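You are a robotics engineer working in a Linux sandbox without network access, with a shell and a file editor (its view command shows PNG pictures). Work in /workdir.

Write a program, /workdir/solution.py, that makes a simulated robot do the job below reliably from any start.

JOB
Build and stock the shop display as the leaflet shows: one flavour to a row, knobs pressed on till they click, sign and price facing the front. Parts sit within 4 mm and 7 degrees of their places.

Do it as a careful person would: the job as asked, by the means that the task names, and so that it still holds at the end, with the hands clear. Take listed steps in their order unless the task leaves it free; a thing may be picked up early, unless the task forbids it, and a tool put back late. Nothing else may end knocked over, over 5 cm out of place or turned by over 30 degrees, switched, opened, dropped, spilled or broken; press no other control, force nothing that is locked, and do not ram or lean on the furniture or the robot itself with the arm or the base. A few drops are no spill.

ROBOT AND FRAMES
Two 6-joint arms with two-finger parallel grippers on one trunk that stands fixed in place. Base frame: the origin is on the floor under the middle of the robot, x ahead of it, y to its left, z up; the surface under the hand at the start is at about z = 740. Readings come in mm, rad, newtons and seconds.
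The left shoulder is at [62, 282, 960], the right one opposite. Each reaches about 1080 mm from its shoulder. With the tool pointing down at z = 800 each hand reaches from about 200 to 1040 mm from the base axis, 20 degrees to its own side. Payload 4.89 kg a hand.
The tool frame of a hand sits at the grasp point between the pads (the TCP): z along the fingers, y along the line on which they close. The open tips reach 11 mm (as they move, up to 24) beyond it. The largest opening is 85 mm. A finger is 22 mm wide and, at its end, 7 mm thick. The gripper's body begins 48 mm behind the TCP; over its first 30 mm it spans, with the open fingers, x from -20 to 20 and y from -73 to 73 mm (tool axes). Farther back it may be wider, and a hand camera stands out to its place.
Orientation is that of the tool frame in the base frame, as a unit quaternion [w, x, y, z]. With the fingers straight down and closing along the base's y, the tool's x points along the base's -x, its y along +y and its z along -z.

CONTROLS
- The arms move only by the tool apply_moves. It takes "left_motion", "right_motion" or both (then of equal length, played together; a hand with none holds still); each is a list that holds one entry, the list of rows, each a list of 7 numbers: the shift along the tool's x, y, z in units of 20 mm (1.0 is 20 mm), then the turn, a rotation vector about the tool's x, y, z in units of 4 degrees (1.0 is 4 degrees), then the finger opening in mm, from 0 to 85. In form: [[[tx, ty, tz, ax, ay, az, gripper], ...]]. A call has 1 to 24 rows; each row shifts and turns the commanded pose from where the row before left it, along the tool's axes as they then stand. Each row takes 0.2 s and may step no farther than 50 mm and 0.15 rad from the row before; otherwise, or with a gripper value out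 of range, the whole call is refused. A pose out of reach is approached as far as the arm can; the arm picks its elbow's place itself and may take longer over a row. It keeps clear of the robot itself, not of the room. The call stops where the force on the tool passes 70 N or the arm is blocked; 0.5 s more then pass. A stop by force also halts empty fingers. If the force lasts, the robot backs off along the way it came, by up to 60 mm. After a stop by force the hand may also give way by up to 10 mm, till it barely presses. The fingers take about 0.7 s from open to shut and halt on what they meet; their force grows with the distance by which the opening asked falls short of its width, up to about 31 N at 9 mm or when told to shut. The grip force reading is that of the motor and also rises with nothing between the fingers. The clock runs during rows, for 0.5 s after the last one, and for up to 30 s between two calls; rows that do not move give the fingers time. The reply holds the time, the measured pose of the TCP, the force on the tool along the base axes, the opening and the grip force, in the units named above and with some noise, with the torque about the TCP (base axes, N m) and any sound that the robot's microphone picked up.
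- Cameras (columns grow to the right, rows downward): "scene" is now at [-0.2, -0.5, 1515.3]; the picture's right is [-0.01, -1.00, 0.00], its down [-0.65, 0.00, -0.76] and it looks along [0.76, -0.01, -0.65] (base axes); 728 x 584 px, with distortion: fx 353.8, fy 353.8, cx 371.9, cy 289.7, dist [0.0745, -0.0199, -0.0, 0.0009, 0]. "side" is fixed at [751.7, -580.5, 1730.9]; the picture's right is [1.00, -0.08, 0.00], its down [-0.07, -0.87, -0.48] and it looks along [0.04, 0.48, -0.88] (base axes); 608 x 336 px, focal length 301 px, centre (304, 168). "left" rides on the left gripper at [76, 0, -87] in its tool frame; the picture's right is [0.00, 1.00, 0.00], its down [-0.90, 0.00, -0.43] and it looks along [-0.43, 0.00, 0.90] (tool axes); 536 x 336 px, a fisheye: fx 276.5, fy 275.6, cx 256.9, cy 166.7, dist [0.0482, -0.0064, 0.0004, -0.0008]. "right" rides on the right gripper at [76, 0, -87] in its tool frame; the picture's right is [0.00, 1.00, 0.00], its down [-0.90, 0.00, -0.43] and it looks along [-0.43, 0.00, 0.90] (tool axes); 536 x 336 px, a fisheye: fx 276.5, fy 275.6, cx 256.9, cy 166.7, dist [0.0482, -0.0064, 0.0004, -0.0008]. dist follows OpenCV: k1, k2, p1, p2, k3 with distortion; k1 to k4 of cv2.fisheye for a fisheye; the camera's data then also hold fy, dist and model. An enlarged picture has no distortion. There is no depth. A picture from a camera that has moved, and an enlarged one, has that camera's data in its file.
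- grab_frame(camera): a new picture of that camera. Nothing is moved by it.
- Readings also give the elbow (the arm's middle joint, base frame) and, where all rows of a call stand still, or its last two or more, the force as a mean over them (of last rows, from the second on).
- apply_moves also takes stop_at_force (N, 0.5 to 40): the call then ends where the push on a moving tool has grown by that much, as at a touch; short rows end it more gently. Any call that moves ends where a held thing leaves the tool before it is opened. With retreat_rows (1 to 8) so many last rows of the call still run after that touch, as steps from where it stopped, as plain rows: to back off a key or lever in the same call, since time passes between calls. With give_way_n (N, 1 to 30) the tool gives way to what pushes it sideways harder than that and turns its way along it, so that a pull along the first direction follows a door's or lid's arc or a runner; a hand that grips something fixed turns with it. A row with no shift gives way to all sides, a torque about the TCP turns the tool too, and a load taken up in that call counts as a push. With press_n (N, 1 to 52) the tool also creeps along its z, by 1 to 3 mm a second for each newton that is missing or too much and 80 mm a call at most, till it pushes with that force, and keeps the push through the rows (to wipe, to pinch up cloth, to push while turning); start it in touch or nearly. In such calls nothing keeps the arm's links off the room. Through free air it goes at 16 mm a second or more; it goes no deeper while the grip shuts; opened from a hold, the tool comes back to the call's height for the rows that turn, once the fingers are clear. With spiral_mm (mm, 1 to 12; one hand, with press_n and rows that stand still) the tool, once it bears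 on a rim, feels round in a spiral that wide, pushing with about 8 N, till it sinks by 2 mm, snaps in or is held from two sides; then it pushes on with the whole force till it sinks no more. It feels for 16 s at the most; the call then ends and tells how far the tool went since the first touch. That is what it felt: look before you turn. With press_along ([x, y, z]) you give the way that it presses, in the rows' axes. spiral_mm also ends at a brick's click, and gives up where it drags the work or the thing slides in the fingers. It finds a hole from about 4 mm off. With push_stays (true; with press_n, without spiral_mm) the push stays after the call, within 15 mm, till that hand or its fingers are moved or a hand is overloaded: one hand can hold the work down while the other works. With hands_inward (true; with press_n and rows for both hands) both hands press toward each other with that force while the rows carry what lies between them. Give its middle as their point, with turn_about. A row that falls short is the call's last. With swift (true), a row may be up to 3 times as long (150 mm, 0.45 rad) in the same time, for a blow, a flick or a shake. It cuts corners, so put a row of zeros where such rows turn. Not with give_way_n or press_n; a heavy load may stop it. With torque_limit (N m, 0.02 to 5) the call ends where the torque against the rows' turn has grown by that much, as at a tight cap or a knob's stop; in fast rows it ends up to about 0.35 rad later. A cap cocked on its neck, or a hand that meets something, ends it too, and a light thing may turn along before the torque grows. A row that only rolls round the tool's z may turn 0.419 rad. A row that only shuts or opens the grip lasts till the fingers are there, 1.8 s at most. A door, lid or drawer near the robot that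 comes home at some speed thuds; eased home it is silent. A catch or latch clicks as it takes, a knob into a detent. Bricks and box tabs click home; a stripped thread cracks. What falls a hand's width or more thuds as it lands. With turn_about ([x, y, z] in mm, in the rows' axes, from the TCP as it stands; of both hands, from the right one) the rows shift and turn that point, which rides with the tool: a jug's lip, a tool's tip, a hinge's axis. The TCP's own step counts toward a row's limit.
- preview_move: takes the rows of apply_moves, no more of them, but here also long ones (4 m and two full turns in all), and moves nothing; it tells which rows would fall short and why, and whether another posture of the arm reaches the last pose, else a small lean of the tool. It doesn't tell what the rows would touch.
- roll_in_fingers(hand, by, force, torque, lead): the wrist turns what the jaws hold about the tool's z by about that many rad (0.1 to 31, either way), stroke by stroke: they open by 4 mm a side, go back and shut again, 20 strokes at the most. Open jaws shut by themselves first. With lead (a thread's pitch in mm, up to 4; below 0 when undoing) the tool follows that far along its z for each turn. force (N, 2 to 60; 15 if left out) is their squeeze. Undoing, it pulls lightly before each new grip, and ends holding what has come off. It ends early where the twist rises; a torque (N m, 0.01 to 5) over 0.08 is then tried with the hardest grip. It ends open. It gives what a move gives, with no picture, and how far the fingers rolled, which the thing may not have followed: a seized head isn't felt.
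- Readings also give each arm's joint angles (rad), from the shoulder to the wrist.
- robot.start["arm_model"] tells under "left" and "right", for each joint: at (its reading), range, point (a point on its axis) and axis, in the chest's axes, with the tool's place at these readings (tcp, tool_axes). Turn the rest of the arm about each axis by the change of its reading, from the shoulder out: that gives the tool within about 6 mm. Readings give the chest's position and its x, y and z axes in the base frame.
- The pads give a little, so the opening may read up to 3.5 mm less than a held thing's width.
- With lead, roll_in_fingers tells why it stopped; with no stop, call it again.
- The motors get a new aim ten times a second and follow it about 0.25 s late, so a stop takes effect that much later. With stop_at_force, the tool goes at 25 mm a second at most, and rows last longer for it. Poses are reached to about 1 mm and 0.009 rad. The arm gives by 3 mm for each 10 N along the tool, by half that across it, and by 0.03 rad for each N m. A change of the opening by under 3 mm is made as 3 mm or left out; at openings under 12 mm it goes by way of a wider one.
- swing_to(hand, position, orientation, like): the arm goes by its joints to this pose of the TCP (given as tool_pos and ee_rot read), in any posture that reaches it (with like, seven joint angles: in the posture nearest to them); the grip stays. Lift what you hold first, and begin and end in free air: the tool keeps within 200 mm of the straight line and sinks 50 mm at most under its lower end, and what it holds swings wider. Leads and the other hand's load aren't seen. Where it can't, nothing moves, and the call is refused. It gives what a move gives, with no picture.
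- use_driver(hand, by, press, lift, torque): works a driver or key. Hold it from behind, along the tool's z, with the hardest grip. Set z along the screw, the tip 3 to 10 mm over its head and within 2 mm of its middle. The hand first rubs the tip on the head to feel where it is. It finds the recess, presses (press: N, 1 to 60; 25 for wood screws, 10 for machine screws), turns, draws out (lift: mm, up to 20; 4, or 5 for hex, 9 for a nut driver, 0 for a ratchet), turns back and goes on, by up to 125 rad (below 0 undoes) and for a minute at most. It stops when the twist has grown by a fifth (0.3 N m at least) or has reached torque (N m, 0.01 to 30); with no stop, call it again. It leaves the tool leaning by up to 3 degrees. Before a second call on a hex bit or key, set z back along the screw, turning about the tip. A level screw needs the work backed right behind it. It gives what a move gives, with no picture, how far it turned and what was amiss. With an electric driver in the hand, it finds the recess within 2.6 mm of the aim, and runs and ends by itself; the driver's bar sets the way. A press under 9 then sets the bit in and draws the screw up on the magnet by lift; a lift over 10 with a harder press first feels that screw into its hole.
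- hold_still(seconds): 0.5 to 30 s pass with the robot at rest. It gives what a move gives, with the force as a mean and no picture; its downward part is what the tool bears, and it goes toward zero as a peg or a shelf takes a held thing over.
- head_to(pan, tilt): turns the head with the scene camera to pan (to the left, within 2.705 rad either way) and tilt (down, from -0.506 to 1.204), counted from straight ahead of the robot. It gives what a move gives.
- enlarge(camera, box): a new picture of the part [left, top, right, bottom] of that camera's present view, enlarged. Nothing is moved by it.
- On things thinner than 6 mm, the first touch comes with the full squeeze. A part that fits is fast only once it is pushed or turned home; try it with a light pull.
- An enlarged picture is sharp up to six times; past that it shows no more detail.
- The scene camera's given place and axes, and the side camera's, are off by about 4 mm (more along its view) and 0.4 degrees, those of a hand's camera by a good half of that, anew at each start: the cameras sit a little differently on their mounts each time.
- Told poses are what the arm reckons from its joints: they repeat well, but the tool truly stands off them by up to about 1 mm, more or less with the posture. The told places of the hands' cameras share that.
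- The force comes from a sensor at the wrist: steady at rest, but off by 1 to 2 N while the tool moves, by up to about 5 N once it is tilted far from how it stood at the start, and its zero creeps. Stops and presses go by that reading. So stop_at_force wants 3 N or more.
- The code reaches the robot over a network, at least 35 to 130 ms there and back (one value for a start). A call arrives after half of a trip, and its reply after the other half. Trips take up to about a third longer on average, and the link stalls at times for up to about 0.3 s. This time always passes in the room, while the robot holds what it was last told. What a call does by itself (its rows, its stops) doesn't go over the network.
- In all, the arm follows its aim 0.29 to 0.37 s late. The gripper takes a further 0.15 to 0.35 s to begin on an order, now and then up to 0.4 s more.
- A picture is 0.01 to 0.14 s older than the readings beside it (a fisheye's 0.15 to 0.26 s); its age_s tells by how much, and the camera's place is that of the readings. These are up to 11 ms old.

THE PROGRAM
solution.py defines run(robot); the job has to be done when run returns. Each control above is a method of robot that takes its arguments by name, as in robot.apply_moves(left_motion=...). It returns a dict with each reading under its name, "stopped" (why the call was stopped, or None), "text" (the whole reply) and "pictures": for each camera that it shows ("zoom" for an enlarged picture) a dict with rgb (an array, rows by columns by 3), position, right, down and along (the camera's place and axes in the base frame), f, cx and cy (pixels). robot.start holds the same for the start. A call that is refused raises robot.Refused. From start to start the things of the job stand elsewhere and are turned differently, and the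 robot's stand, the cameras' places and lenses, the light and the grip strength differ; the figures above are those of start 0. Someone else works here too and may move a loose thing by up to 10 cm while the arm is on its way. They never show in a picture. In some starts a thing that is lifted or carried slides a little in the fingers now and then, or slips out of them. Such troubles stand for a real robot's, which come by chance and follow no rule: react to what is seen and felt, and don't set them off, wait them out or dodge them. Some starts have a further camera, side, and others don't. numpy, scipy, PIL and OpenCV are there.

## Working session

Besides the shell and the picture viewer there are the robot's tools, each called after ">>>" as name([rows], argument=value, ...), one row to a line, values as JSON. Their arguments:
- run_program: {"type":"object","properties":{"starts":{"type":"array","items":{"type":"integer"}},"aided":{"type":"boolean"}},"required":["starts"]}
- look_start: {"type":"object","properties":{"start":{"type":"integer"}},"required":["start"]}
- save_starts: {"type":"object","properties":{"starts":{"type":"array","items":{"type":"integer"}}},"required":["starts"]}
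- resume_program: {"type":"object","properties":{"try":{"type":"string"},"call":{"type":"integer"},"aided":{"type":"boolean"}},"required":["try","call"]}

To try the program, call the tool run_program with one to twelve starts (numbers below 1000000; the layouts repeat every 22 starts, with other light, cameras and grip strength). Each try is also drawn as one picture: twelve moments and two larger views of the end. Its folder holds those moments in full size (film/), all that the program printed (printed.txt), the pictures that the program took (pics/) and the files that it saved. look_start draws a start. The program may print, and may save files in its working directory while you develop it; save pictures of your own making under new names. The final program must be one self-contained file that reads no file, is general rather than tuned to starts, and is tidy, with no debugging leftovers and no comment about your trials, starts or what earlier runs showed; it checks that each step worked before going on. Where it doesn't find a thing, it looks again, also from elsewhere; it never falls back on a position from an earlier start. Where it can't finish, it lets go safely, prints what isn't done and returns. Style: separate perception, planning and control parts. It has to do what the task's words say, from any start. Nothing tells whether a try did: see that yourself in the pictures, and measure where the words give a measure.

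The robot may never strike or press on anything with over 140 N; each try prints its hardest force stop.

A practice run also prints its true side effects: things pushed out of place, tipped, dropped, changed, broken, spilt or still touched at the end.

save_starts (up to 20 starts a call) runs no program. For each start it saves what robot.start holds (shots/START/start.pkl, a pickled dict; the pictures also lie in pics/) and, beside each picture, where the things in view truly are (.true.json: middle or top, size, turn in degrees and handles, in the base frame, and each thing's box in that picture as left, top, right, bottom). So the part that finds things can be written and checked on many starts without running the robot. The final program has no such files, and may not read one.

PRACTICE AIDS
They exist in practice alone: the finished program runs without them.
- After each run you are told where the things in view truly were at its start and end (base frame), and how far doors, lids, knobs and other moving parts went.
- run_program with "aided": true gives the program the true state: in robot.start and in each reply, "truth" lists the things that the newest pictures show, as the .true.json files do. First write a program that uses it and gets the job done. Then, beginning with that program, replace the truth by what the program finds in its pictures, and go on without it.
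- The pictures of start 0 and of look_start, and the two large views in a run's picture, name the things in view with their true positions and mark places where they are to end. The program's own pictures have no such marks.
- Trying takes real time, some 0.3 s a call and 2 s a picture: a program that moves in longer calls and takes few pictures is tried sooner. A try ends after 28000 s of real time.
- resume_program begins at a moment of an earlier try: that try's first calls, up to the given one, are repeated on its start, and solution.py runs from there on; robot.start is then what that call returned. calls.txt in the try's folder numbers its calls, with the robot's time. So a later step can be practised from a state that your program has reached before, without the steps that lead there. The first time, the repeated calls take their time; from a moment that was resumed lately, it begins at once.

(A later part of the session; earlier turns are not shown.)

View /workdir/pics/m.png

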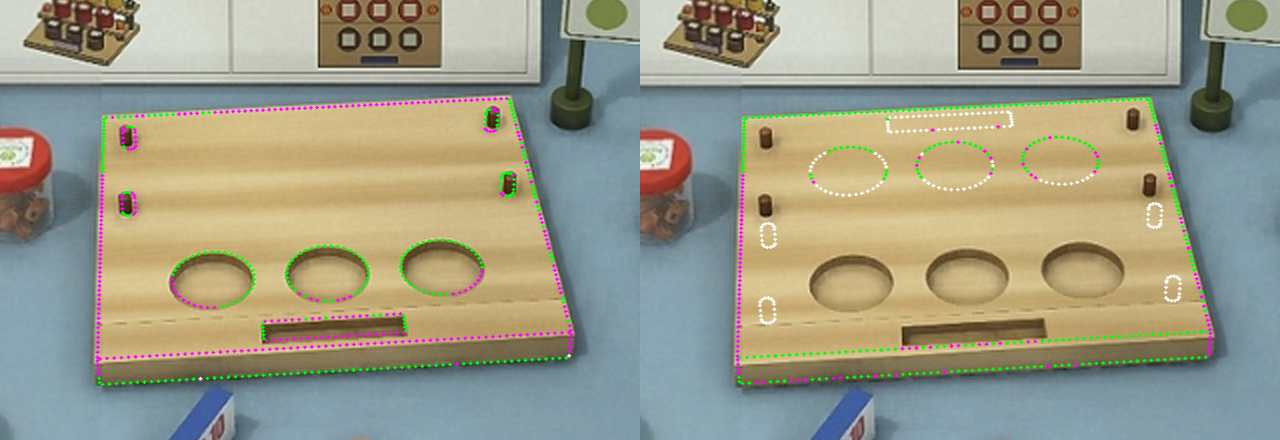

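```bash
cd /workdir && wc -l src/*.py && ls runs | tail -15
```

```text
   230 src/a_geometry.py
   197 src/b_kit.py
   118 src/c_robot.py
   510 src/d_perception.py
   407 src/d_world.py
   500 src/e_planning.py
   123 src/f_control.py
   518 src/g_job.py
    65 src/z_debug.py
  2668 total
023_start219
023_start220
023_start221
024_start222
024_start223
024_start224
024_start225
024_start226
024_start227
024_start228
024_start229
024_start230
024_start231
024_start232
024_start235
```

```bash
cd /workdir && cat src/g_job.py
```

```text
# ======================================================================================
# Control: getting about and looking around
# ======================================================================================

class Scout:
    """Moves the hands through free air and keeps the knowledge of the table up to date."""

    def __init__(self, robot):
        self.arms = [Arm(robot, name) for name in ("left", "right")]
        self.eyes = Eyes(robot, self.arms)
        self.world = World()
        self.planner = Planner(self.world, self.arms)
        self.dismissed = []  # points that looked odd from afar but held no part
        self.puzzling = []  # points where a part seemed to be but a close look didn't bear it out
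        self.vain_surveys = 0

    def move(self, arm, goal):
        load = (arm.load.kind, arm.hold) if arm.load else None
        path = plan_route(arm, arm.command, goal, max(arm.gap, arm.opening), self.planner.obstacles(arm.load), load)
        if path is None:
            raise Trouble(f"no free way for the {arm.name} arm")
        arm.travel(path)

    def park(self, *arms):
        for arm in arms:
            if length((arm.pose - parking_pose(arm))[:3, 3]) > 20:
                self.move(arm, parking_pose(arm))

    def go(self, arm, goal):
        """Takes an arm, with what it holds, to a pose, once the other is out of the way."""
        self.park(*(other for other in self.arms if other is not arm))
        self.move(arm, goal)

    def arms_by_nearness(self, point):
        return sorted(self.arms, key=lambda arm: length(arm.shoulder - point))

    def look_at(self, arm, target, distance, yaw=0.0):
        """A view of a point from a hand, at about that distance, or None if the hand can't get there."""
        for tool in (viewpoint(arm, target, distance + more, yaw) for more in (0, 45, 90)):
            if tool is not None and hand_gaps(arm, tool[None], FULL_OPENING, self.planner.obstacles())[0] > 20:
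                self.go(arm, tool)
                arm.set_fingers(FULL_OPENING)
                return self.eyes.from_hand(arm)
        return None

    def look_around(self, target, distance):
        """Close views of a point from two sides."""
        views = []
        for arm, yaw in itertools.product(self.arms_by_nearness(target), (-55, 55, 0, -110, 110)):
            if len(views) < 2:
                views += filter(None, [self.look_at(arm, target, distance, yaw * DEG)])
        if not views:
            raise Trouble("no hand gets near enough to look")
        return views

    def identify(self, point, kinds, instead_of=None):
        """Looks at a point from close by and takes note of the part that lies there; tells if there is one."""
        world, size = self.world, max(kind.size.max() for kind in kinds)
        head_view = self.eyes.from_head(point + (60 + size / 2) * lattice((-1, 1), (-1, 1), (0, 0.5)))
        views = self.look_around(point, 210 + 0.4 * size)
        world.things, hints = world.others(instead_of), [instead_of.pose] if instead_of else []
        _, thing = max((world.identify(views, head_view, point, kind, hints) for kind in kinds), key=lambda option: option[0])
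        note("identified", *((thing.kind.name, "up %.2f" % thing.pose[2, 2], thing.middle()) if thing else (None, point)))  #D
        if thing:
            world.things.append(thing)
        return thing is not None

    def inspect(self, thing):
        """Makes sure which way up and round a part is; one that turns up at the same spot again is taken as it seems."""
        if any(length(thing.middle() - point) < 10 for point in self.puzzling):
            thing.sure = True
        elif not self.identify(thing.middle(), [thing.kind], thing):
            self.world.upset = True
            self.puzzling.append(thing.middle())
            raise Trouble(f"the {thing.kind.name} is not seen from close by")

    def calibrate(self):
        """Finds the table and the parts, and tunes the cameras on the base."""
        world = self.world
        self.park(*self.arms)
        overview = self.eyes.overview()
        world.things, world.table = [], find_table(overview)
        world.find_missing(overview)
        if not world.base:
            raise Trouble("the base is not to be seen")
        views = [self.look_at(arm, world.base.middle(), 300, yaw * DEG) for arm in self.arms for yaw in (-60, 0, 60)]
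        views = [view for view in views if view]
        if not self.eyes.calibrate(world.base, views[1:] + views[:1] + [overview]):
            raise Trouble("the cameras don't agree on the base")
        world.things, world.table = [world.base], find_table(overview)
        for view in [overview] + views:
            world.find_missing(view)

    def lost_kinds(self):
        return [kind for kind in self.world.missing() if kind in PINCHES]

    def track_down(self, view):
        """Takes a close look at what a view leaves unexplained, as long as parts are missing."""
        for _ in range(4):
            points = [point for point in self.world.strays(view)
                      if all(length((point - other)[:2]) > 25 for other in self.dismissed)] if self.lost_kinds() else []
            if not points:
                return
            self.world.upset = True
            if not self.identify(points[0], self.lost_kinds()):
                self.dismissed.append(points[0])

    def survey(self):
        """Looks over the table from the head and, as long as parts are missing, from the hands."""
        world = self.world
        self.park(*self.arms)
        view = self.eyes.overview()
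        if not world.display_stands(view) and not world.find_display(view):
            raise Trouble("the display is not to be seen")
        world.check_loose(view)
        self.track_down(view)
        place = world.next_place()
        if world.upset and place and place.kind in self.lost_kinds():
            self.identify(transform(world.goal(place), place.kind.middle), [place.kind])
        middle = world.table.mean(0)
        for (x, yaw), y in itertools.product(((100, 0), (-170, 0), (160, 70), (-60, -70)), (0, -330, 330)):
            target = np.r_[middle + (x, y), TABLE]
            if world.missing() and (view := self.look_at(self.arms_by_nearness(target)[0], target, 380, yaw * DEG)):
                world.check_loose(view)
                self.track_down(view)
        if self.lost_kinds():
            self.dismissed, self.vain_surveys = [], self.vain_surveys + 1
        else:
            world.upset, self.vain_surveys = False, 0


# ======================================================================================
# Control: handling the parts
# ======================================================================================

class Handler:
    """Picks parts up, and puts them down or into their places."""

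    def __init__(self, scout):
        self.scout, self.eyes, self.world, self.planner = scout, scout.eyes, scout.world, scout.planner

    def check_target(self, arm, thing, tolerance):
        """Whether a look from the hand shows a part where it was expected, or None if it doesn't tell."""
        expected = thing.pose
        if thing.kind is SIGN:
            span = thing.middle() + lattice((-150, 150), (-150, 150), (-60, 60))
            self.world.check_loose(self.eyes.from_head(span), thing.middle())
            if length((thing.pose - expected)[:3, 3]) < 4:
                thing.pose = expected
        view, from_head = self.eyes.from_hand(arm), thing.pose
        if thing.kind is BASE:
            seen = self.world.fit_display([view])
            self.world.check_loose(view)
        else:
            seen = thing in self.world.check_loose(view, thing.middle()) or (thing in self.world.things and None)
        if thing.kind is SIGN and thing.upright:  # its ends are out of the hand's view
            thing.pose = thing.pose @ shift((inverse(thing.pose) @ from_head)[0, 3])
        return seen and bool(misfit(thing.kind, thing.pose, expected)[0] < tolerance)

    def grasp(self, transfer):
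        """Closes the fingers on a part; returns its pose in the tool's frame."""
        arm, thing, grip = transfer.arm, transfer.thing, transfer.grip
        name, lift = thing.kind.name, lift_height(thing.kind)
        relative = inverse(thing.pose) @ transfer.start
        opening = arm.opening = min(grip.width + transfer.spare_opening, FULL_OPENING)
        self.scout.go(arm, raised(transfer.start @ grip.tool, lift))
        if self.check_target(arm, thing, 12) is False:
            raise Trouble(f"the {name} is not where it was")
        tool = thing.pose @ relative @ grip.tool
        if hand_gaps(arm, tool[None], opening, self.planner.obstacles(thing))[0] < 0.3:
            raise Trouble(f"no room to take the {name}")
        arm.settle(raised(tool, lift), tolerance=1.0, tries=1)
        if arm.feel_down(lift - 2, 7.0, 5.0) or self.check_target(arm, thing, 3.5) is False:
            arm.rise(tool[2, 3] + lift - arm.pose[2, 3])
            self.check_target(arm, thing, 0)
            raise Trouble(f"the {name} has moved")
        arm.settle(thing.pose @ relative @ grip.tool, tolerance=0.7, tries=2)
        hold = inverse(arm.pose) @ thing.pose @ relative
        arm.set_fingers(0)
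        note("gripped", name, arm.gap, hold[:3, 3] - inverse(grip.tool)[:3, 3])  #D
        if not grip.width - 5 < arm.gap < grip.width + 3:
            arm.set_fingers(opening)
            arm.rise(lift)
            if thing.kind is not BASE:
                self.world.forget(thing, fallen=True)
            raise Trouble(f"the fingers missed the {name}")
        return shift(y=-transform(hold @ grip.tool, EZ * 15)[1]) @ hold

    def pick(self, transfer):
        self.planner.tried.append((transfer.arm, transfer.grip))
        transfer.arm.take(transfer.thing, self.grasp(transfer))
        self.planner.tried.clear()
        self.world.held = transfer.thing
        transfer.arm.rise(lift_height(transfer.thing.kind))

    def check_hold(self, arm, views):
        """Finds how the part sits in the fingers."""
        arm.load.pose = arm.pose @ arm.firm_hold
        seen, slid = self.world.fit_held(views, arm.pose)
        if not seen:
            raise Trouble(f"the {arm.load.kind.name} is not seen in the fingers")
        arm.hold = inverse(arm.pose) @ arm.load.pose
        if slid:
            arm.firm_hold = arm.hold

    def release(self, arm):
        lift = lift_height(arm.load.kind)
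        self.world.held = None
        arm.let_go(arm.load_width + RELEASE_GAP)
        arm.rise(lift, 10.0)

    def put_down(self, transfer):
        """Stands the held part on the table."""
        arm, thing, lift = transfer.arm, transfer.thing, lift_height(transfer.thing.kind)
        self.scout.go(arm, raised(transfer.end @ transfer.grip.tool, lift))
        if self.world.fit_held([self.eyes.from_hand(arm)], arm.pose)[0]:
            arm.hold = inverse(arm.pose) @ thing.pose
        arm.settle(raised(transfer.end, lift - 10) @ inverse(arm.hold), tolerance=1.0, tries=1)
        if not arm.feel_down(lift - 18, 8.0, 5.0):
            arm.feel_down(20, 5.0, 2.0)
        self.release(arm)
        thing.pose = shift(*(thing.pose - transfer.end)[:2, 3]) @ transfer.end
        thing.sure = transfer.start[2, 2] > 0.8 and thing.upright
        if not self.check_target(arm, thing, 12) and thing in self.world.things:
            thing.sure = False

    def views_of(self, arm, kind):
        """The hand's view and, for the long parts, the head's as well."""
        if kind not in (SHELF, SIGN):
            return [self.eyes.from_hand(arm)]
        return [self.eyes.from_hand(arm, 215), self.eyes.from_head(self.world.display_span(150 if kind is SHELF else 250))]

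    def align(self, arm, place, twist, height):
        """Looks, and brings the held part to a height above its place; returns how far off it was."""
        world = self.world
        views = self.views_of(arm, place.kind)
        if not world.fit_display(views) and not world.find_display(views[0]):
            raise Trouble("the display is not where it was")
        world.fit_seated(views, [support.thing for support in place.supports])
        self.check_hold(arm, views)
        goal = world.goal(place) @ twist
        ends = np.outer((-PEG_X, PEG_X) if place.kind in (SHELF, SIGN) else (0,), EX)
        off = length(transform(raised(goal, height), ends) - transform(arm.load.pose, ends)).max()
        above = arm.load.pose[2, 3] - goal[2, 3]
        if length((goal - arm.load.pose)[:2, 3]) > 12:
            self.scout.move(arm, raised(goal @ inverse(arm.hold), max(above, lift_height(place.kind))))
            return off
        if above > height + 5:
            arm.glide(raised(goal, above) @ inverse(arm.load.pose), 10.0)
            if arm.feel_down(above - height, 8.0, 5.0):
                arm.rise(8)
                return off
        arm.settle(raised(goal, height) @ inverse(arm.hold), transform(arm.hold, ends))
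        return off

    def insert(self, arm, place, twist):
        """Lowers the held part into its place till it rests there."""
        hover, tight = place.depth + 4, place.kind is KNOB
        for attempt in range(4):
            for _ in range(4):
                if self.align(arm, place, twist, hover) < 2.5:
                    break
            level = self.world.goal(place)[2, 3]
            touched = arm.feel_down(hover + 6, 6.0, 2.0)
            short = arm.load.pose[2, 3] - level
            note("insert", place.name, touched, short, arm.force)  #D
            if 2.5 < short < hover and (attempt or tight):
                arm.press_down(9.0, spiral_mm=4.0)
                short = arm.load.pose[2, 3] - level
                note("spiral", short)  #D
            if short < (4 if attempt or tight else 2.5):
                return
            arm.rise(max(hover - short, 5))
        raise Trouble(f"the {place.name} doesn't go in")

    def push_knob(self, arm, knob, stance):
        """Presses a knob home with the tips of the shut fingers."""
        tool = turn(swing(stance[:3, 2], -EZ), stance[:3, 3]) @ stance
        if arm.slack(raised(tool[None], LIFT))[0] < 5:
            tool = stance.copy()
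        tool[:3, 3] = transform(knob.pose, EZ * KNOB.size[2]) - tool[:3, 2] * tip_reach(0)
        self.scout.go(arm, raised(tool, 50))
        arm.set_fingers(0)
        if arm.feel_down(60, 6.0, 4.0):
            arm.press_down(45.0)
        note("push", arm.heard_click)  #D
        arm.rise(LIFT)
        arm.set_fingers(FULL_OPENING / 2)

    def check_seat(self, arm, thing, expected):
        """Finds where a part has come to rest, from more sides if in doubt; tells whether it was seen."""
        views = self.views_of(arm, thing.kind)
        self.world.fit_display(views)
        thing.pose = expected
        seen, sure = self.world.fit_placed(views, thing)
        if not sure:
            thing.pose = expected
            views = self.scout.look_around(thing.middle(), 230 + 0.4 * thing.kind.size.max())
            seen, _ = self.world.fit_placed(views, thing)
        return seen

    def fit(self, transfer, place):
        """Takes a part to its place and checks that it sits there."""
        arm, thing, world = transfer.arm, transfer.thing, self.world
        twist = inverse(world.goal(place)) @ transfer.end
        self.pick(transfer)
        self.scout.go(arm, raised(world.goal(place) @ twist @ transfer.grip.tool, lift_height(thing.kind)))
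        arm.heard_click = False
        self.insert(arm, place, twist)
        if place.kind is KNOB:
            arm.press_down(32.0)
            note("press", arm.heard_click, arm.load.pose[2, 3] - world.goal(place)[2, 3], arm.force)  #D
        self.release(arm)
        seen = self.check_seat(arm, thing, world.goal(place) @ twist)
        if place.kind is KNOB and seen and not arm.heard_click and length((thing.pose - world.goal(place))[:2, 3]) < 3:
            self.push_knob(arm, thing, transfer.end @ transfer.grip.tool)
            seen = self.check_seat(arm, thing, world.goal(place) @ twist)
        if place.kind is KNOB and arm.heard_click:
            thing.pose, place.clicked = world.goal(place), True
        elif not seen:
            world.forget(thing, fallen=True)
            raise Trouble(f"the {place.name} is not seen in its place")
        elif not world.in_place(thing, place):
            raise Trouble(f"the {place.name} doesn't sit right")
        place.thing = thing

    def slide_base(self, transfer):
        """Pinches the base between two pockets and draws it over the table."""
        arm, world = transfer.arm, self.world
        self.grasp(transfer)
        hold = inverse(arm.pose) @ world.base.pose
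        track = self.planner.base_track(transfer.end) @ inverse(world.base.pose) @ arm.command
        arm.play(tool_poses(along_path([arm.coordinates(pose) for pose in track], 5.0, 0.025)), rest=2, stop_at_force=20.0)
        world.move_display(arm.pose @ hold)
        arm.set_fingers(transfer.grip.width + transfer.spare_opening)
        arm.rise(LIFT)
        view = self.eyes.from_hand(arm)
        if not world.fit_display([view], 10.0) and not world.find_display(view):
            raise Trouble("the base is not where it was drawn")

    def free_hand(self, arm):
        """After a trouble: stands what the hand still holds on the table, or notes that it is lost."""
        thing, arm.load = arm.load, None
        arm.play([], rest=6)
        if arm.gap > 3:
            arm.take(thing, arm.hold)
            arm.rise(max(TABLE + 170 - arm.pose[2, 3], 10))
            if transfer := self.planner.drop_off(arm):
                self.put_down(transfer)
                return
            arm.feel_down(arm.pose[2, 3] - TABLE, 5.0, 5.0)
            self.release(arm)
        else:
            self.world.held = None
            arm.rise(25)
        self.world.forget(thing, fallen=True)


# ======================================================================================
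# Control: the job
# ======================================================================================

class Job:
    """Carries out the leaflet's steps in their order, and takes up the thread after a trouble."""

    PATIENCE = 30  # moves that may pass without one more part in its place

    def __init__(self, robot):
        self.scout = Scout(robot)
        self.handler = Handler(self.scout)
        self.setbacks, self.last_setback = (Trouble, robot.Refused, ValueError, cv2.error), None
        self.arms, self.world, self.planner = self.scout.arms, self.scout.world, self.scout.planner
        self.calibrated = self.checked = False
        self.base_goal = None

    def put_aside(self, transfer):
        self.handler.pick(transfer)
        self.handler.put_down(transfer)
        self.planner.moved_aside.append(transfer.thing)

    def base_is_handy(self):
        pose = self.world.base.pose
        if self.base_goal is not None and misfit(BASE, pose, self.base_goal)[0] < 15:
            return misfit(BASE, pose, self.base_goal)[1] < 5 * DEG
        return self.planner.stretch(pose[None])[0] < 1 and abs(wrap(yaw_of(pose) + np.pi / 2)) < 12 * DEG

    def set_out_base(self):
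        """One move toward having the base within reach and facing the robot."""
        planner = self.planner
        goal = self.base_goal = planner.base_goal()
        note("base goal", goal[:2, 3], yaw_of(goal) / DEG)  #D
        in_the_way = planner.in_the_way(goal)
        if in_the_way:
            room = [BASE.solids[0].moved(pose) for pose in planner.base_track(goal)]
            transfer = first_of(planner.clear_away(thing, room) for thing in in_the_way)
            if transfer is None:
                raise Trouble("no room can be made for the base")
            self.put_aside(transfer)
        elif transfer := planner.base_grip(goal):
            self.handler.slide_base(transfer)

    def fill(self, place):
        """One move toward filling a place."""
        world, kind = self.world, place.kind
        if not world.loose(kind):
            raise Trouble(f"no {kind.name} is to be found")
        transfer, final = self.planner.next_transfer(place)
        if transfer is None:
            for thing in world.loose(kind):
                thing.sure = False
            self.planner.moved_aside.clear()
            raise Trouble(f"no way to get at the {kind.name}")
        note("plan", place.name, final, transfer.thing.kind.name, transfer.arm.name, transfer.cost, transfer.arm.coordinates(transfer.end @ transfer.grip.tool)[3:] / DEG)  #D
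        if final:
            self.handler.fit(transfer, place)
        else:
            self.put_aside(transfer)

    def check_display(self):
        """Looks the finished display over, and reopens the places whose parts don't sit right."""
        world = self.world
        self.scout.park(*self.arms)
        front = self.scout.eyes.from_head(world.display_span())
        views = self.scout.look_around(transform(world.base.pose, (0, 0, 60)), 340)
        world.fit_display(views + [front])
        carrying = [support for place in world.places for support in place.supports]
        for place in world.places:
            thing, expected = place.thing, place.thing.pose
            if place in carrying or place.clicked:
                continue
            if not world.fit_placed(views, thing)[1]:
                thing.pose = expected
                if not world.fit_placed(self.scout.look_around(thing.middle(), 250), thing)[0]:
                    world.forget(thing, fallen=True)
                    continue
            if place.kind in (SIGN, PRICE):
                world.check_side(front, thing)
            if not world.in_place(thing, place):
                place.thing = None
        self.checked = all(place.thing for place in world.places)

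    def next_move(self):
        world = self.world
        place = world.next_place()
        unsure = [thing for thing in world.loose(*PINCHES) if not thing.sure]
        if not self.calibrated:
            self.scout.calibrate()
            self.calibrated = True
            if world.missing():
                self.scout.survey()
        elif place is None:
            self.check_display()
        elif unsure:
            self.scout.inspect(unsure[0])
        elif landed := [thing for thing in world.loose(place.kind) if thing.kind is not KNOB and world.in_place(thing, place)]:
            place.thing = landed[0]
        elif transfer := self.planner.tidy_up():
            note("plan tidy False", transfer.thing.kind.name, transfer.arm.name, transfer.cost, transfer.start[:3, 2], transfer.end[:3, 2], transfer.end[:3, 3])  #D
            self.put_aside(transfer)
        elif not self.base_is_handy() and not any(thing.kind in TUBS for thing in world.fitted()):
            self.set_out_base()
        else:
            self.fill(place)

    def free_hands(self):
        for arm in self.arms:
            if arm.load:
                self.handler.free_hand(arm)

    def recover(self, troubles):
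        self.free_hands()
        for arm in self.arms:
            if troubles > 1 and arm.pose[2, 3] < TABLE + 200:
                arm.rise(30)
        if self.calibrated and (troubles > 1 or self.world.missing()):
            self.scout.survey()

    def attempt(self, action, *arguments):
        """Carries out an action; tells whether it went without trouble."""
        try:
            action(*arguments)
        except self.setbacks as setback:
            note("TROUBLE", setback, "" if isinstance(setback, Trouble) else __import__("traceback").format_exc())  #D
            self.last_setback = setback
            return False
        return True

    def work(self):
        most, idle, troubles = 0, 0, 0
        while not self.checked and idle < self.PATIENCE and self.scout.vain_surveys < 4:
            ready = not troubles or self.attempt(self.recover, troubles)
            troubles = 0 if ready and self.attempt(self.next_move) else troubles + 1
            fitted = len(self.world.fitted())
            most, idle = max(most, fitted), 0 if fitted > most else idle + 1

    def finish(self):
        """Lets go, clears the hands away and prints whatever isn't done."""
        reason = self.last_setback
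        for _ in range(3):
            if self.attempt(self.free_hands) and self.attempt(self.scout.park, *self.arms):
                break
        places = self.world.places
        undone = [place.name + " not in its place" for place in places if not place.thing]
        undone += [place.name + " not heard to click" for place in places
                   if place.kind is KNOB and place.thing and not place.clicked]
        if undone or not self.checked:
            print("Not done:", ", ".join(undone) or "the last check", f"(last trouble: {reason})")
        else:
            print("The display is built and stocked.")


def run(robot):
    job = Job(robot)
    start_notes(job)  #D
    job.work()
    job.finish()
```

```bash
cd /workdir && cat src/d_world.py
```

```text
# ======================================================================================
# Perception: the cameras, and what is known of the work
# ======================================================================================

ROUGH_DOUBT = (30.0, 30.0, 0.05, 1e-3, 1e-3, 0.15)
FLAT_DOUBT = (6.0, 6.0, 0.05, 1e-3, 1e-3, 0.08)
SEATED_DOUBT = (1.0, 1.0, 0.4, 0.004, 0.004, 0.005)
FREE_DOUBT = (4.0, 4.0, 4.0, 0.08, 0.08, 0.08)
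GRIPPED_DOUBT = (0.6, 0.5, 0.5, 0.004, 0.006, 0.01)
SLID_DOUBT = (0.8, 0.5, 5.0, 0.004, 0.03, 0.01)
TWISTED_DOUBT = (5.0, 0.8, 5.0, 0.01, 0.15, 0.03)
HEAD_DOUBT = (2.0, 2.0, 4.0, 0.002, 0.002, 0.002)
MOUNT_DOUBT = {"left": (2.5, 2.5, 3.5, 0.005, 0.005, 0.005), "right": (2.5, 2.5, 3.5, 0.005, 0.005, 0.005),
               "scene": (20.0, 20.0, 20.0, 0.02, 0.02, 0.02)}


def camera_pose(picture):
    axes = np.c_[picture["right"], picture["down"], picture["along"]]
    return make_pose(picture["position"], Rotation.from_matrix(axes).as_matrix())


class Eyes:
    """Takes the pictures and keeps each camera's mounting error and colour cast."""

    def __init__(self, robot, arms):
        self.robot, self.arms = robot, arms
        self.lenses = robot.start["pictures"]
        self.mounts = {camera: np.eye(4) for camera in MOUNT_DOUBT}
        self.tones = {camera: table_tone(colour_features(self.lenses[camera]["rgb"]), 0.01)
                      for camera in MOUNT_DOUBT}

    def enlarge(self, camera, low, high):
        limits = self.lenses[camera]["rgb"].shape[1::-1]
        frame = [int(edge) for edge in np.clip([low, high], 0, limits).ravel()]
        picture = self.robot.enlarge(camera=camera, box=frame)["pictures"]["zoom"]
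        view = View(camera, picture["rgb"], camera_pose(picture) @ self.mounts[camera], picture["f"],
                    (picture["cx"], picture["cy"]))
        if view.tone is None:
            view.tone = self.tones[camera]
        self.tones[camera] = view.tone
        view.blockers = [solid for arm in self.arms for solid in arm.solids()]
        snapshot(view)  #D
        return view

    def from_hand(self, arm, half_width=185):
        lens = self.lenses[arm.name]
        return self.enlarge(arm.name, (lens["cx"] - half_width, 0), (lens["cx"] + half_width, 2 * lens["cy"]))

    def from_head(self, points):
        lens = self.lenses["scene"]
        local = transform(inverse(camera_pose(lens)), points)
        slopes = local[:, :2] / local[:, 2:]
        squares = dot(slopes, slopes)[:, None]
        pixels = slopes * (1 + lens["dist"][0] * squares + lens["dist"][1] * squares ** 2) * lens["f"]
        pixels += (lens["cx"], lens["cy"])
        return self.enlarge("scene", pixels.min(0) - 4, pixels.max(0) + 4)

    def overview(self):
        """The whole table top, seen from the head."""
        tiles = [self.from_head(lattice((540, 1200), (y - 260, y + 260), (TABLE, TABLE + 120)))
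                 for y in (-500, -60, 380)]
        view = stitch(tiles)
        view.tone, view.blockers = self.tones["scene"] if view.tone is None else view.tone, tiles[0].blockers
        return view

    def calibrate(self, base, views):
        """Finds how the cameras really sit from several views of the base; tells if that worked."""
        head, hand = (next(view for view in views if (view.camera == "scene") == wanted) for wanted in (True, False))
        told = {view.camera: view.pose for view in views}
        from_head = base.pose
        match = Matcher(hand, BASE, hand.outline(hand.blockers, 3.0)).search(circle(base.pose[:, 3], 50))
        if not match.good:
            return False
        base.pose = min((match.pose, match.pose @ turn(EZ * np.pi)), key=lambda pose: misfit(BASE, pose, from_head)[1])
        fit_edges([hand], [Unknown([base], base.pose, FLAT_DOUBT)], [base], 6.0)
        head.pose = base.pose @ inverse(from_head) @ head.pose
        unknown = Unknown([base], base.pose, FLAT_DOUBT)
        fit_edges(views, [unknown], [base], 10.0, {camera: MOUNT_DOUBT[camera] for camera in told})
        note("calibration", unknown.agreement)  #D
        if unknown.agreement < 0.7:
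            return False
        for camera, pose in {view.camera: view.pose for view in views}.items():
            self.mounts[camera] = self.mounts[camera] @ inverse(told[camera]) @ pose
        return True


class World:
    """What is known of the table, the loose parts and the display."""

    def __init__(self):
        self.table = None
        self.things = []
        self.steps = leaflet_steps()
        self.places = [place for step in self.steps for place in step]
        self.held = None
        self.upset = False  # whether parts may have fallen

    @property
    def base(self):
        return next((thing for thing in self.things if thing.kind is BASE), None)

    def next_place(self):
        return next((place for place in self.places if not place.thing), None)

    def fitted(self):
        return [place.thing for place in self.places if place.thing]

    def display(self):
        return [self.base] + self.fitted()

    def display_span(self, height=220):
        return transform(self.base.pose, lattice((-145, 145), (-120, 120), (0, height)))

    def loose(self, *kinds):
        taken = self.fitted() + [self.held]
        return [thing for thing in self.things if thing not in taken and (not kinds or thing.kind in kinds)]

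    def astray(self):
        """The loose parts that don't stand on the table."""
        return [thing for thing in self.loose() if thing.pose[2, 2] < np.cos(6 * DEG) or thing.pose[2, 3] > TABLE + 6]

    def missing(self):
        return [kind for kind, count in KIT.items() if sum(thing.kind is kind for thing in self.things) < count]

    def others(self, *things):
        return [thing for thing in self.things if thing not in things]

    def forget(self, thing, fallen=False):
        self.things.remove(thing)
        self.upset |= fallen or not thing.upright
        for place in self.places:
            if place.thing is thing:
                place.thing = None

    def goal(self, place):
        """The pose for a part, allowing for the play of the parts that carry it."""
        due, found = [], []
        for support in place.supports:
            if support.thing:
                marks = np.outer((-PEG_X, PEG_X) if support.kind is SHELF else (0,), EX)
                due.append(transform(support.pose, marks))
                seen = transform(inverse(self.base.pose) @ support.thing.pose, marks)
                found.append(seen[np.argsort(seen[:, 0])])
        if not due:
            return self.base.pose @ place.pose
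        due, found = np.vstack(due), np.vstack(found)
        twist = np.arctan2(*(found[-1] - found[0])[1::-1]) if len(due) > 1 else 0.0
        play = shift(*(found - due).mean(0)[:2]) @ turn(EZ * twist, due.mean(0))
        return self.base.pose @ play @ place.pose

    def covered(self, view, but=(), margin=3.0):
        """Mask of the pixels that the robot and the known things account for."""
        return np.any([view.outline(view.blockers, margin)] + [view.accounted_for(thing) for thing in self.others(*but)], 0)

    def matcher(self, view, kind, but=()):
        covered = self.covered(view, but)
        if kind is LEAFLET:
            covered |= ~view.hull(np.c_[self.table, np.full(4, TABLE)])
        return Matcher(view, kind, covered, solids_of(self.loose(LEAFLET)))

    def levels(self):
        """Outline and height over the table of each surface on which a part can land."""
        levels = [(self.table, 0.0)]
        for board in self.others(self.held):
            if board.kind in (BASE, SHELF):
                top = board.solids()[0].corners()[[1, 3, 7, 5]]
                floors = [hollow.moved(board.pose) for hollow in board.kind.hollows[:len(POCKET_XS)]]
                levels += [(top[:, :2], top[0, 2] - TABLE)]
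                levels += [(circle(floor.pose[:, 3], floor.half[0]), floor.lowest() - TABLE) for floor in floors]
        return levels

    def find(self, view, kind):
        """One more part of a kind that stands on the table in a view, or None."""
        match = self.matcher(view, kind).search(self.table)
        thing = Thing(kind, match.pose, sure=not self.upset and kind is not PRICE)
        if match.good and kind is LEAFLET:
            self.refine(view, thing, match.pose, ROUGH_DOUBT, 40.0)
        if match.good and (kind is LEAFLET or self.refine(view, thing, match.pose)) and self.has_room(thing):
            note("found", kind.name, thing.pose[:3, 3], match.score, match.share)  #D
            return thing
        return None

    def find_missing(self, view):
        """Looks for the parts whose whereabouts aren't known; returns those found."""
        known = len(self.things)
        for kind in self.missing():
            while kind in self.missing() and (thing := self.find(view, kind)):
                self.things.append(thing)
        return self.things[known:]

    def strays(self, view):
        """Points where a view shows something unknown, first those with the colours of the missing parts."""
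        rows, columns = np.indices(view.rgb.shape[:2])
        ground = view.on_level(np.c_[columns.ravel(), rows.ravel()], TABLE)
        over_work = (inside_by(self.table, ground) > 8).reshape(rows.shape) | view.outline(solids_of(self.display()))
        known = self.covered(view, margin=8.0) | view.outline(solids_of(self.loose(LEAFLET)), 8.0)
        strange = over_work & ~known & (view.chances["table"] < 0.3) & (view.rgb.max(-1) > 0)
        strange = cv2.morphologyEx(strange.astype(np.uint8), cv2.MORPH_OPEN, np.ones((4, 4), np.uint8))
        count, patches, _, centres = cv2.connectedComponentsWithStats(strange)
        colours = {colour for kind in self.missing() for colour in kind.solids[0].colours}
        weights = np.bincount(patches.ravel(), (0.2 + view.chance(colours)).ravel())
        found = []
        for patch in range(1, count):
            ray = view.on_level(centres[[patch] * 40], TABLE + np.linspace(170, 14, 40)[:, None])
            free = clearance(solids_of(self.things), ray[:, None], np.array([8.0])) > 0
            point = ray[max(np.cumprod(free).sum() - 1, 0)]
            found.append((weights[patch] * (length(point - view.eye) / view.focal) ** 2, point))
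        return [point for area, point in sorted(found, key=lambda stray: -stray[0]) if area > 90]

    def resting_poses(self, matchers, point):
        """The likeliest poses for a part near a point: resting on a surface, or in the place that is next."""
        kind, place = matchers[0].kind, self.next_place()
        region, levels = circle(point, 45 + kind.size.max() / 4), self.levels()
        heights = {round(height) for outline, height in levels if inside_by(outline, point) > -40}
        options = []
        for rest in kind.rests:
            matches = [matcher.search(region, raised(rest, height)) for height in heights for matcher in matchers]
            rated = [(appearance(matchers, match.pose), match.pose) for match in matches if match.good]
            options += sorted(rated, key=lambda option: -option[0])[:2 + (len(heights) > 2)]
        poses = [pose for looks, pose in options if looks > max(option[0] for option in options) - 0.3]
        if place and place.kind is kind and length((point - self.goal(place)[:3, 3])[:2]) < 50 + kind.size.max() / 2:
            poses += [raised(self.goal(place), height) for height in (0, place.depth / 2, place.depth)]
        return poses

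    def try_pose(self, views, matchers, thing, doubt):
        """Fits a thing from the pose that it is given; tells how well the views then bear it out, or 0."""
        unknown = Unknown([thing], make_pose(thing.middle()), doubt)
        fit_edges(views, [unknown], self.things, 4.0)
        looks = appearance(matchers, thing.pose)
        note("  lies", thing.kind.name, thing.middle(), thing.pose[2, 2], unknown.agreement, unknown.count, looks, mark_shows(views, thing.kind, thing.pose))  #D
        if not unknown.borne_out or looks < 0.35 or not self.has_room(thing):
            return 0.0
        return unknown.agreement + looks + self.likelihood(views, thing)

    def identify(self, views, head_view, point, kind, hints=()):
        """How well the views bear out a part of a kind near a point, lying any way, and that part or None."""
        matchers, from_head = [self.matcher(view, kind) for view in views], self.matcher(head_view, kind)
        starts, best = self.resting_poses(matchers, point) + list(hints), (1.15, None)
        if any(from_head.judge(pose).good for start in starts for pose in kind.twins(start)):
            matchers.append(from_head)
        for start in starts:
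            for guess, doubt, handicap in ((start, FLAT_DOUBT, 0.0), (tumble(matchers, start), FREE_DOUBT, 0.14)):
                for pose in kind.twins(guess):
                    thing = Thing(kind, pose)
                    merit = self.try_pose(views, matchers, thing, doubt) - handicap
                    if merit > best[0]:
                        best = (merit, Thing(kind, self.settled(kind, thing.pose)))
        return best

    @staticmethod
    def likelihood(views, thing):
        """What speaks for the way up that a part is thought to be: its mark, and that few parts land on their heads."""
        return 0.4 * mark_shows(views, thing.kind, thing.pose) + 0.03 * thing.upright - 0.1 * (thing.pose[2, 2] < -0.5)

    def settled(self, kind, pose):
        """A pose with any slight tilt or height over a surface taken out."""
        up, middle = pose[:3, 2], transform(pose, kind.middle)
        if up[2] < np.cos(5 * DEG):
            return pose
        pose = turn(swing(up, EZ), middle) @ pose
        drop = min((TABLE + height - pose[2, 3] for _, height in self.levels()), key=abs)
        return raised(pose, drop * (abs(drop) < 2.5))

    def check_side(self, view, thing):
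        """Corrects which way round a part is by its label's colours, and which way up by its mark."""
        matcher = self.matcher(view, thing.kind, [thing])
        twins = [Thing(thing.kind, pose) for pose in thing.kind.twins(thing.pose)]
        scores = [matcher.near(twin.pose).score for twin in twins]
        likely = [twin for twin, score in zip(twins, scores) if score > max(scores) - 0.2]
        note("side", thing.kind.name, np.array(scores) * 10, np.array([self.likelihood([view], twin) for twin in twins]) * 10)  #D
        thing.pose = max(likely, key=lambda twin: self.likelihood([view], twin)).pose

    def refine(self, view, thing, start, doubt=FLAT_DOUBT, reach=4.0):
        """Fits a thing to its edges, from a pose and at that height; tells how well they agree, or 0."""
        before, thing.pose = thing.pose, start
        unknown = Unknown([thing], make_pose(start[:3, 3]), doubt)
        fit_edges([view], [unknown], self.things, reach)
        if not unknown.borne_out:
            thing.pose = before
        return unknown.agreement * unknown.borne_out

    def has_room(self, thing):
        """Whether a thing sinks no deeper into the others, their pins apart, than into a pocket."""
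        spheres = thing.kind.spheres
        bodies = [solid for solid in solids_of(self.others(thing)) if solid.half[0] > 4.5]
        return clearance(bodies, transform(thing.pose[None], spheres[:, :3]), spheres[:, 3])[0] > -POCKET_DEPTH - 1.5

    def still_there(self, view, thing, exact):
        """Whether a view shows a part where it was, or None if it doesn't tell."""
        pose, match = thing.pose, self.matcher(view, thing.kind, [thing]).near(thing.pose)
        if not exact and match.good and length((match.pose - pose)[:3, 3]) < 7:
            return True
        agreement = self.refine(view, thing, pose)
        if agreement < 0.7 and match.good:
            fitted, thing.pose = thing.pose, match.pose
            if self.refine(view, thing, match.pose) < agreement:
                thing.pose = fitted
        if agreement or match.good:
            return True
        note("not seen", thing.kind.name, thing.pose[:2, 3], match.score, match.share)  #D
        body = view.outline(thing.solids()[:1]) & ~view.outline(view.blockers, 3.0)
        bare = view.chances["table"][body].sum() / (body.sum() + 50)
        return False if bare > 0.7 or (match.share > 0.5 and (match.score < -0.3 or bare > 0.25)) else None

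    def check_loose(self, view, around=None):
        """Checks the loose parts in a view and looks for any that are gone; returns those seen."""
        things = [thing for thing in self.loose()
                  if thing.kind not in (LEAFLET, BASE) and view.shows(view.project(thing.middle()))]
        if around is not None:
            things = [thing for thing in things if length((thing.middle() - around)[:2]) < 110 + thing.kind.size[0] / 2]
        seen = self.find_missing(view)
        answers = [self.still_there(view, thing, around is not None) for thing in things]
        for thing, answer in zip(things, answers):
            if answer is False:
                self.forget(thing)
            elif answer:
                seen.append(thing)
        return seen + (self.find_missing(view) if False in answers else [])

    def fit_display(self, views, reach=5.0):
        """Fits the base and all that stands on it as one; tells whether it was seen there."""
        things = self.display()
        before = [thing.pose for thing in things]
        unknown = Unknown(things, self.base.pose, FLAT_DOUBT)
        heads = {"scene": HEAD_DOUBT} if len({view.camera == "scene" for view in views}) > 1 else {}
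        fit_edges(views, [unknown], self.things, reach, heads)
        note("display", (self.base.pose - before[0])[:3, 3], unknown.agreement, unknown.count)  #D
        if not unknown.borne_out:
            for thing, pose in zip(things, before):
                thing.pose = pose
        return bool(unknown.borne_out)

    def fit_seated(self, views, things):
        """Fits parts of the display within their play."""
        for thing in things:
            before, unknown = thing.pose, Unknown([thing], thing.pose, SEATED_DOUBT)
            fit_edges(views, [unknown], self.things, 1.8)
            note("  seat", thing.kind.name, unknown.agreement, unknown.count, delta(before, before, thing.pose))  #D
            if not unknown.borne_out:
                thing.pose = before

    def fit_anew(self, views, thing, frame, guesses, lowest=-np.inf):
        """Fits a thing from guesses: each a motion of a frame, a doubt and a handicap, the likeliest first.

        Returns the number of the guess that was borne out best, or None, and its agreement.
        """
        expected, best = thing.pose, (-1.0, None, 0.0, thing.pose)
        for number, (motion, doubt, handicap) in enumerate(guesses):
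            if best[0] > 0.95 - handicap:
                break
            thing.pose = frame @ motion @ inverse(frame) @ expected
            unknown = Unknown([thing], frame @ motion, doubt)
            fit_edges(views, [unknown], self.things, np.clip(1.2 * max(doubt), 2, 5))
            note("  fit", thing.kind.name, unknown.agreement, unknown.count, delta(frame, expected, thing.pose))  #D
            if unknown.borne_out and thing.pose[2, 3] > lowest and unknown.agreement - handicap > best[0]:
                best = (unknown.agreement - handicap, number, unknown.agreement, thing.pose)
        _, number, agreement, thing.pose = best
        return number, agreement

    def fit_held(self, views, tool):
        """Fits the part in a hand; tells whether it was seen, and whether it has slid."""
        closing = unit(tool[:3, 1] * (1, 1, 0))
        frame = make_pose(transform(tool, EZ * 14), np.c_[np.cross(closing, EZ), closing, EZ])
        twists = np.array([0, -12, 12]) / self.held.kind.size.max()
        guesses = [(shift(), GRIPPED_DOUBT, 0.0), (shift(z=-6), SLID_DOUBT, 0.14), (shift(z=-12), SLID_DOUBT, 0.17)]
        guesses += [(turn(EY * angle), TWISTED_DOUBT, 0.18) for angle in twists] + [(shift(z=4), SLID_DOUBT, 0.2)]
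        number, _ = self.fit_anew(views, self.held, frame, guesses)
        return number is not None, bool(number)

    def fit_placed(self, views, thing):
        """Fits a part that should be in its place; tells whether it was seen, and whether it surely sits."""
        frame = make_pose(thing.pose[:3, 3], self.base.pose[:3, :3])
        motions = [shift(), shift(z=5), shift(z=11)] + [shift(*(6 * way + 7 * EZ)) for way in ring(4)]
        guesses = [(shift(), SEATED_DOUBT, 0.0)] + [(motion, FREE_DOUBT, 0.12) for motion in motions]
        number, agreement = self.fit_anew(views, thing, frame, guesses, thing.pose[2, 3] - 2)
        return number is not None, number == 0 and agreement > 0.65

    def in_place(self, thing, place):
        distance, angle = misfit(thing.kind, thing.pose, self.base.pose @ place.pose)
        if distance < 30: note("seated", place.name, distance, angle / DEG, (inverse(self.base.pose @ place.pose) @ thing.pose)[:3, 3])  #D
        return distance < 3.2 and angle < 5 * DEG

    def display_stands(self, view):
        """Whether the head's view shows the display where it is thought to be."""
        things = [Thing(thing.kind, thing.pose) for thing in self.display()]
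        unknown = Unknown(things, self.base.pose, FLAT_DOUBT)
        fit_edges([view], [unknown], things + self.others(*self.display()), 5.0)
        return unknown.borne_out and misfit(BASE, things[0].pose, self.base.pose)[0] < 4

    def find_display(self, view):
        """Looks for the display around where it last stood; tells whether it was found."""
        things, pose = self.display(), self.base.pose
        solids = [solid.moved(inverse(pose)) for solid in solids_of(things)]
        matcher = self.matcher(view, Kind("display", solids, 2 * np.pi), things)
        match = matcher.search(circle(pose[:, 3], 150))
        if not match.good:
            return False
        found = min((match.pose, match.pose @ turn(EZ * np.pi)), key=lambda option: misfit(BASE, option, pose)[1])
        self.move_display(found)
        return self.fit_display([view], 8.0)

    def move_display(self, pose):
        motion = flat_pose(*pose[:2, 3], TABLE, yaw_of(pose)) @ inverse(self.base.pose)
        for thing in self.display():
            thing.pose = motion @ thing.pose
```

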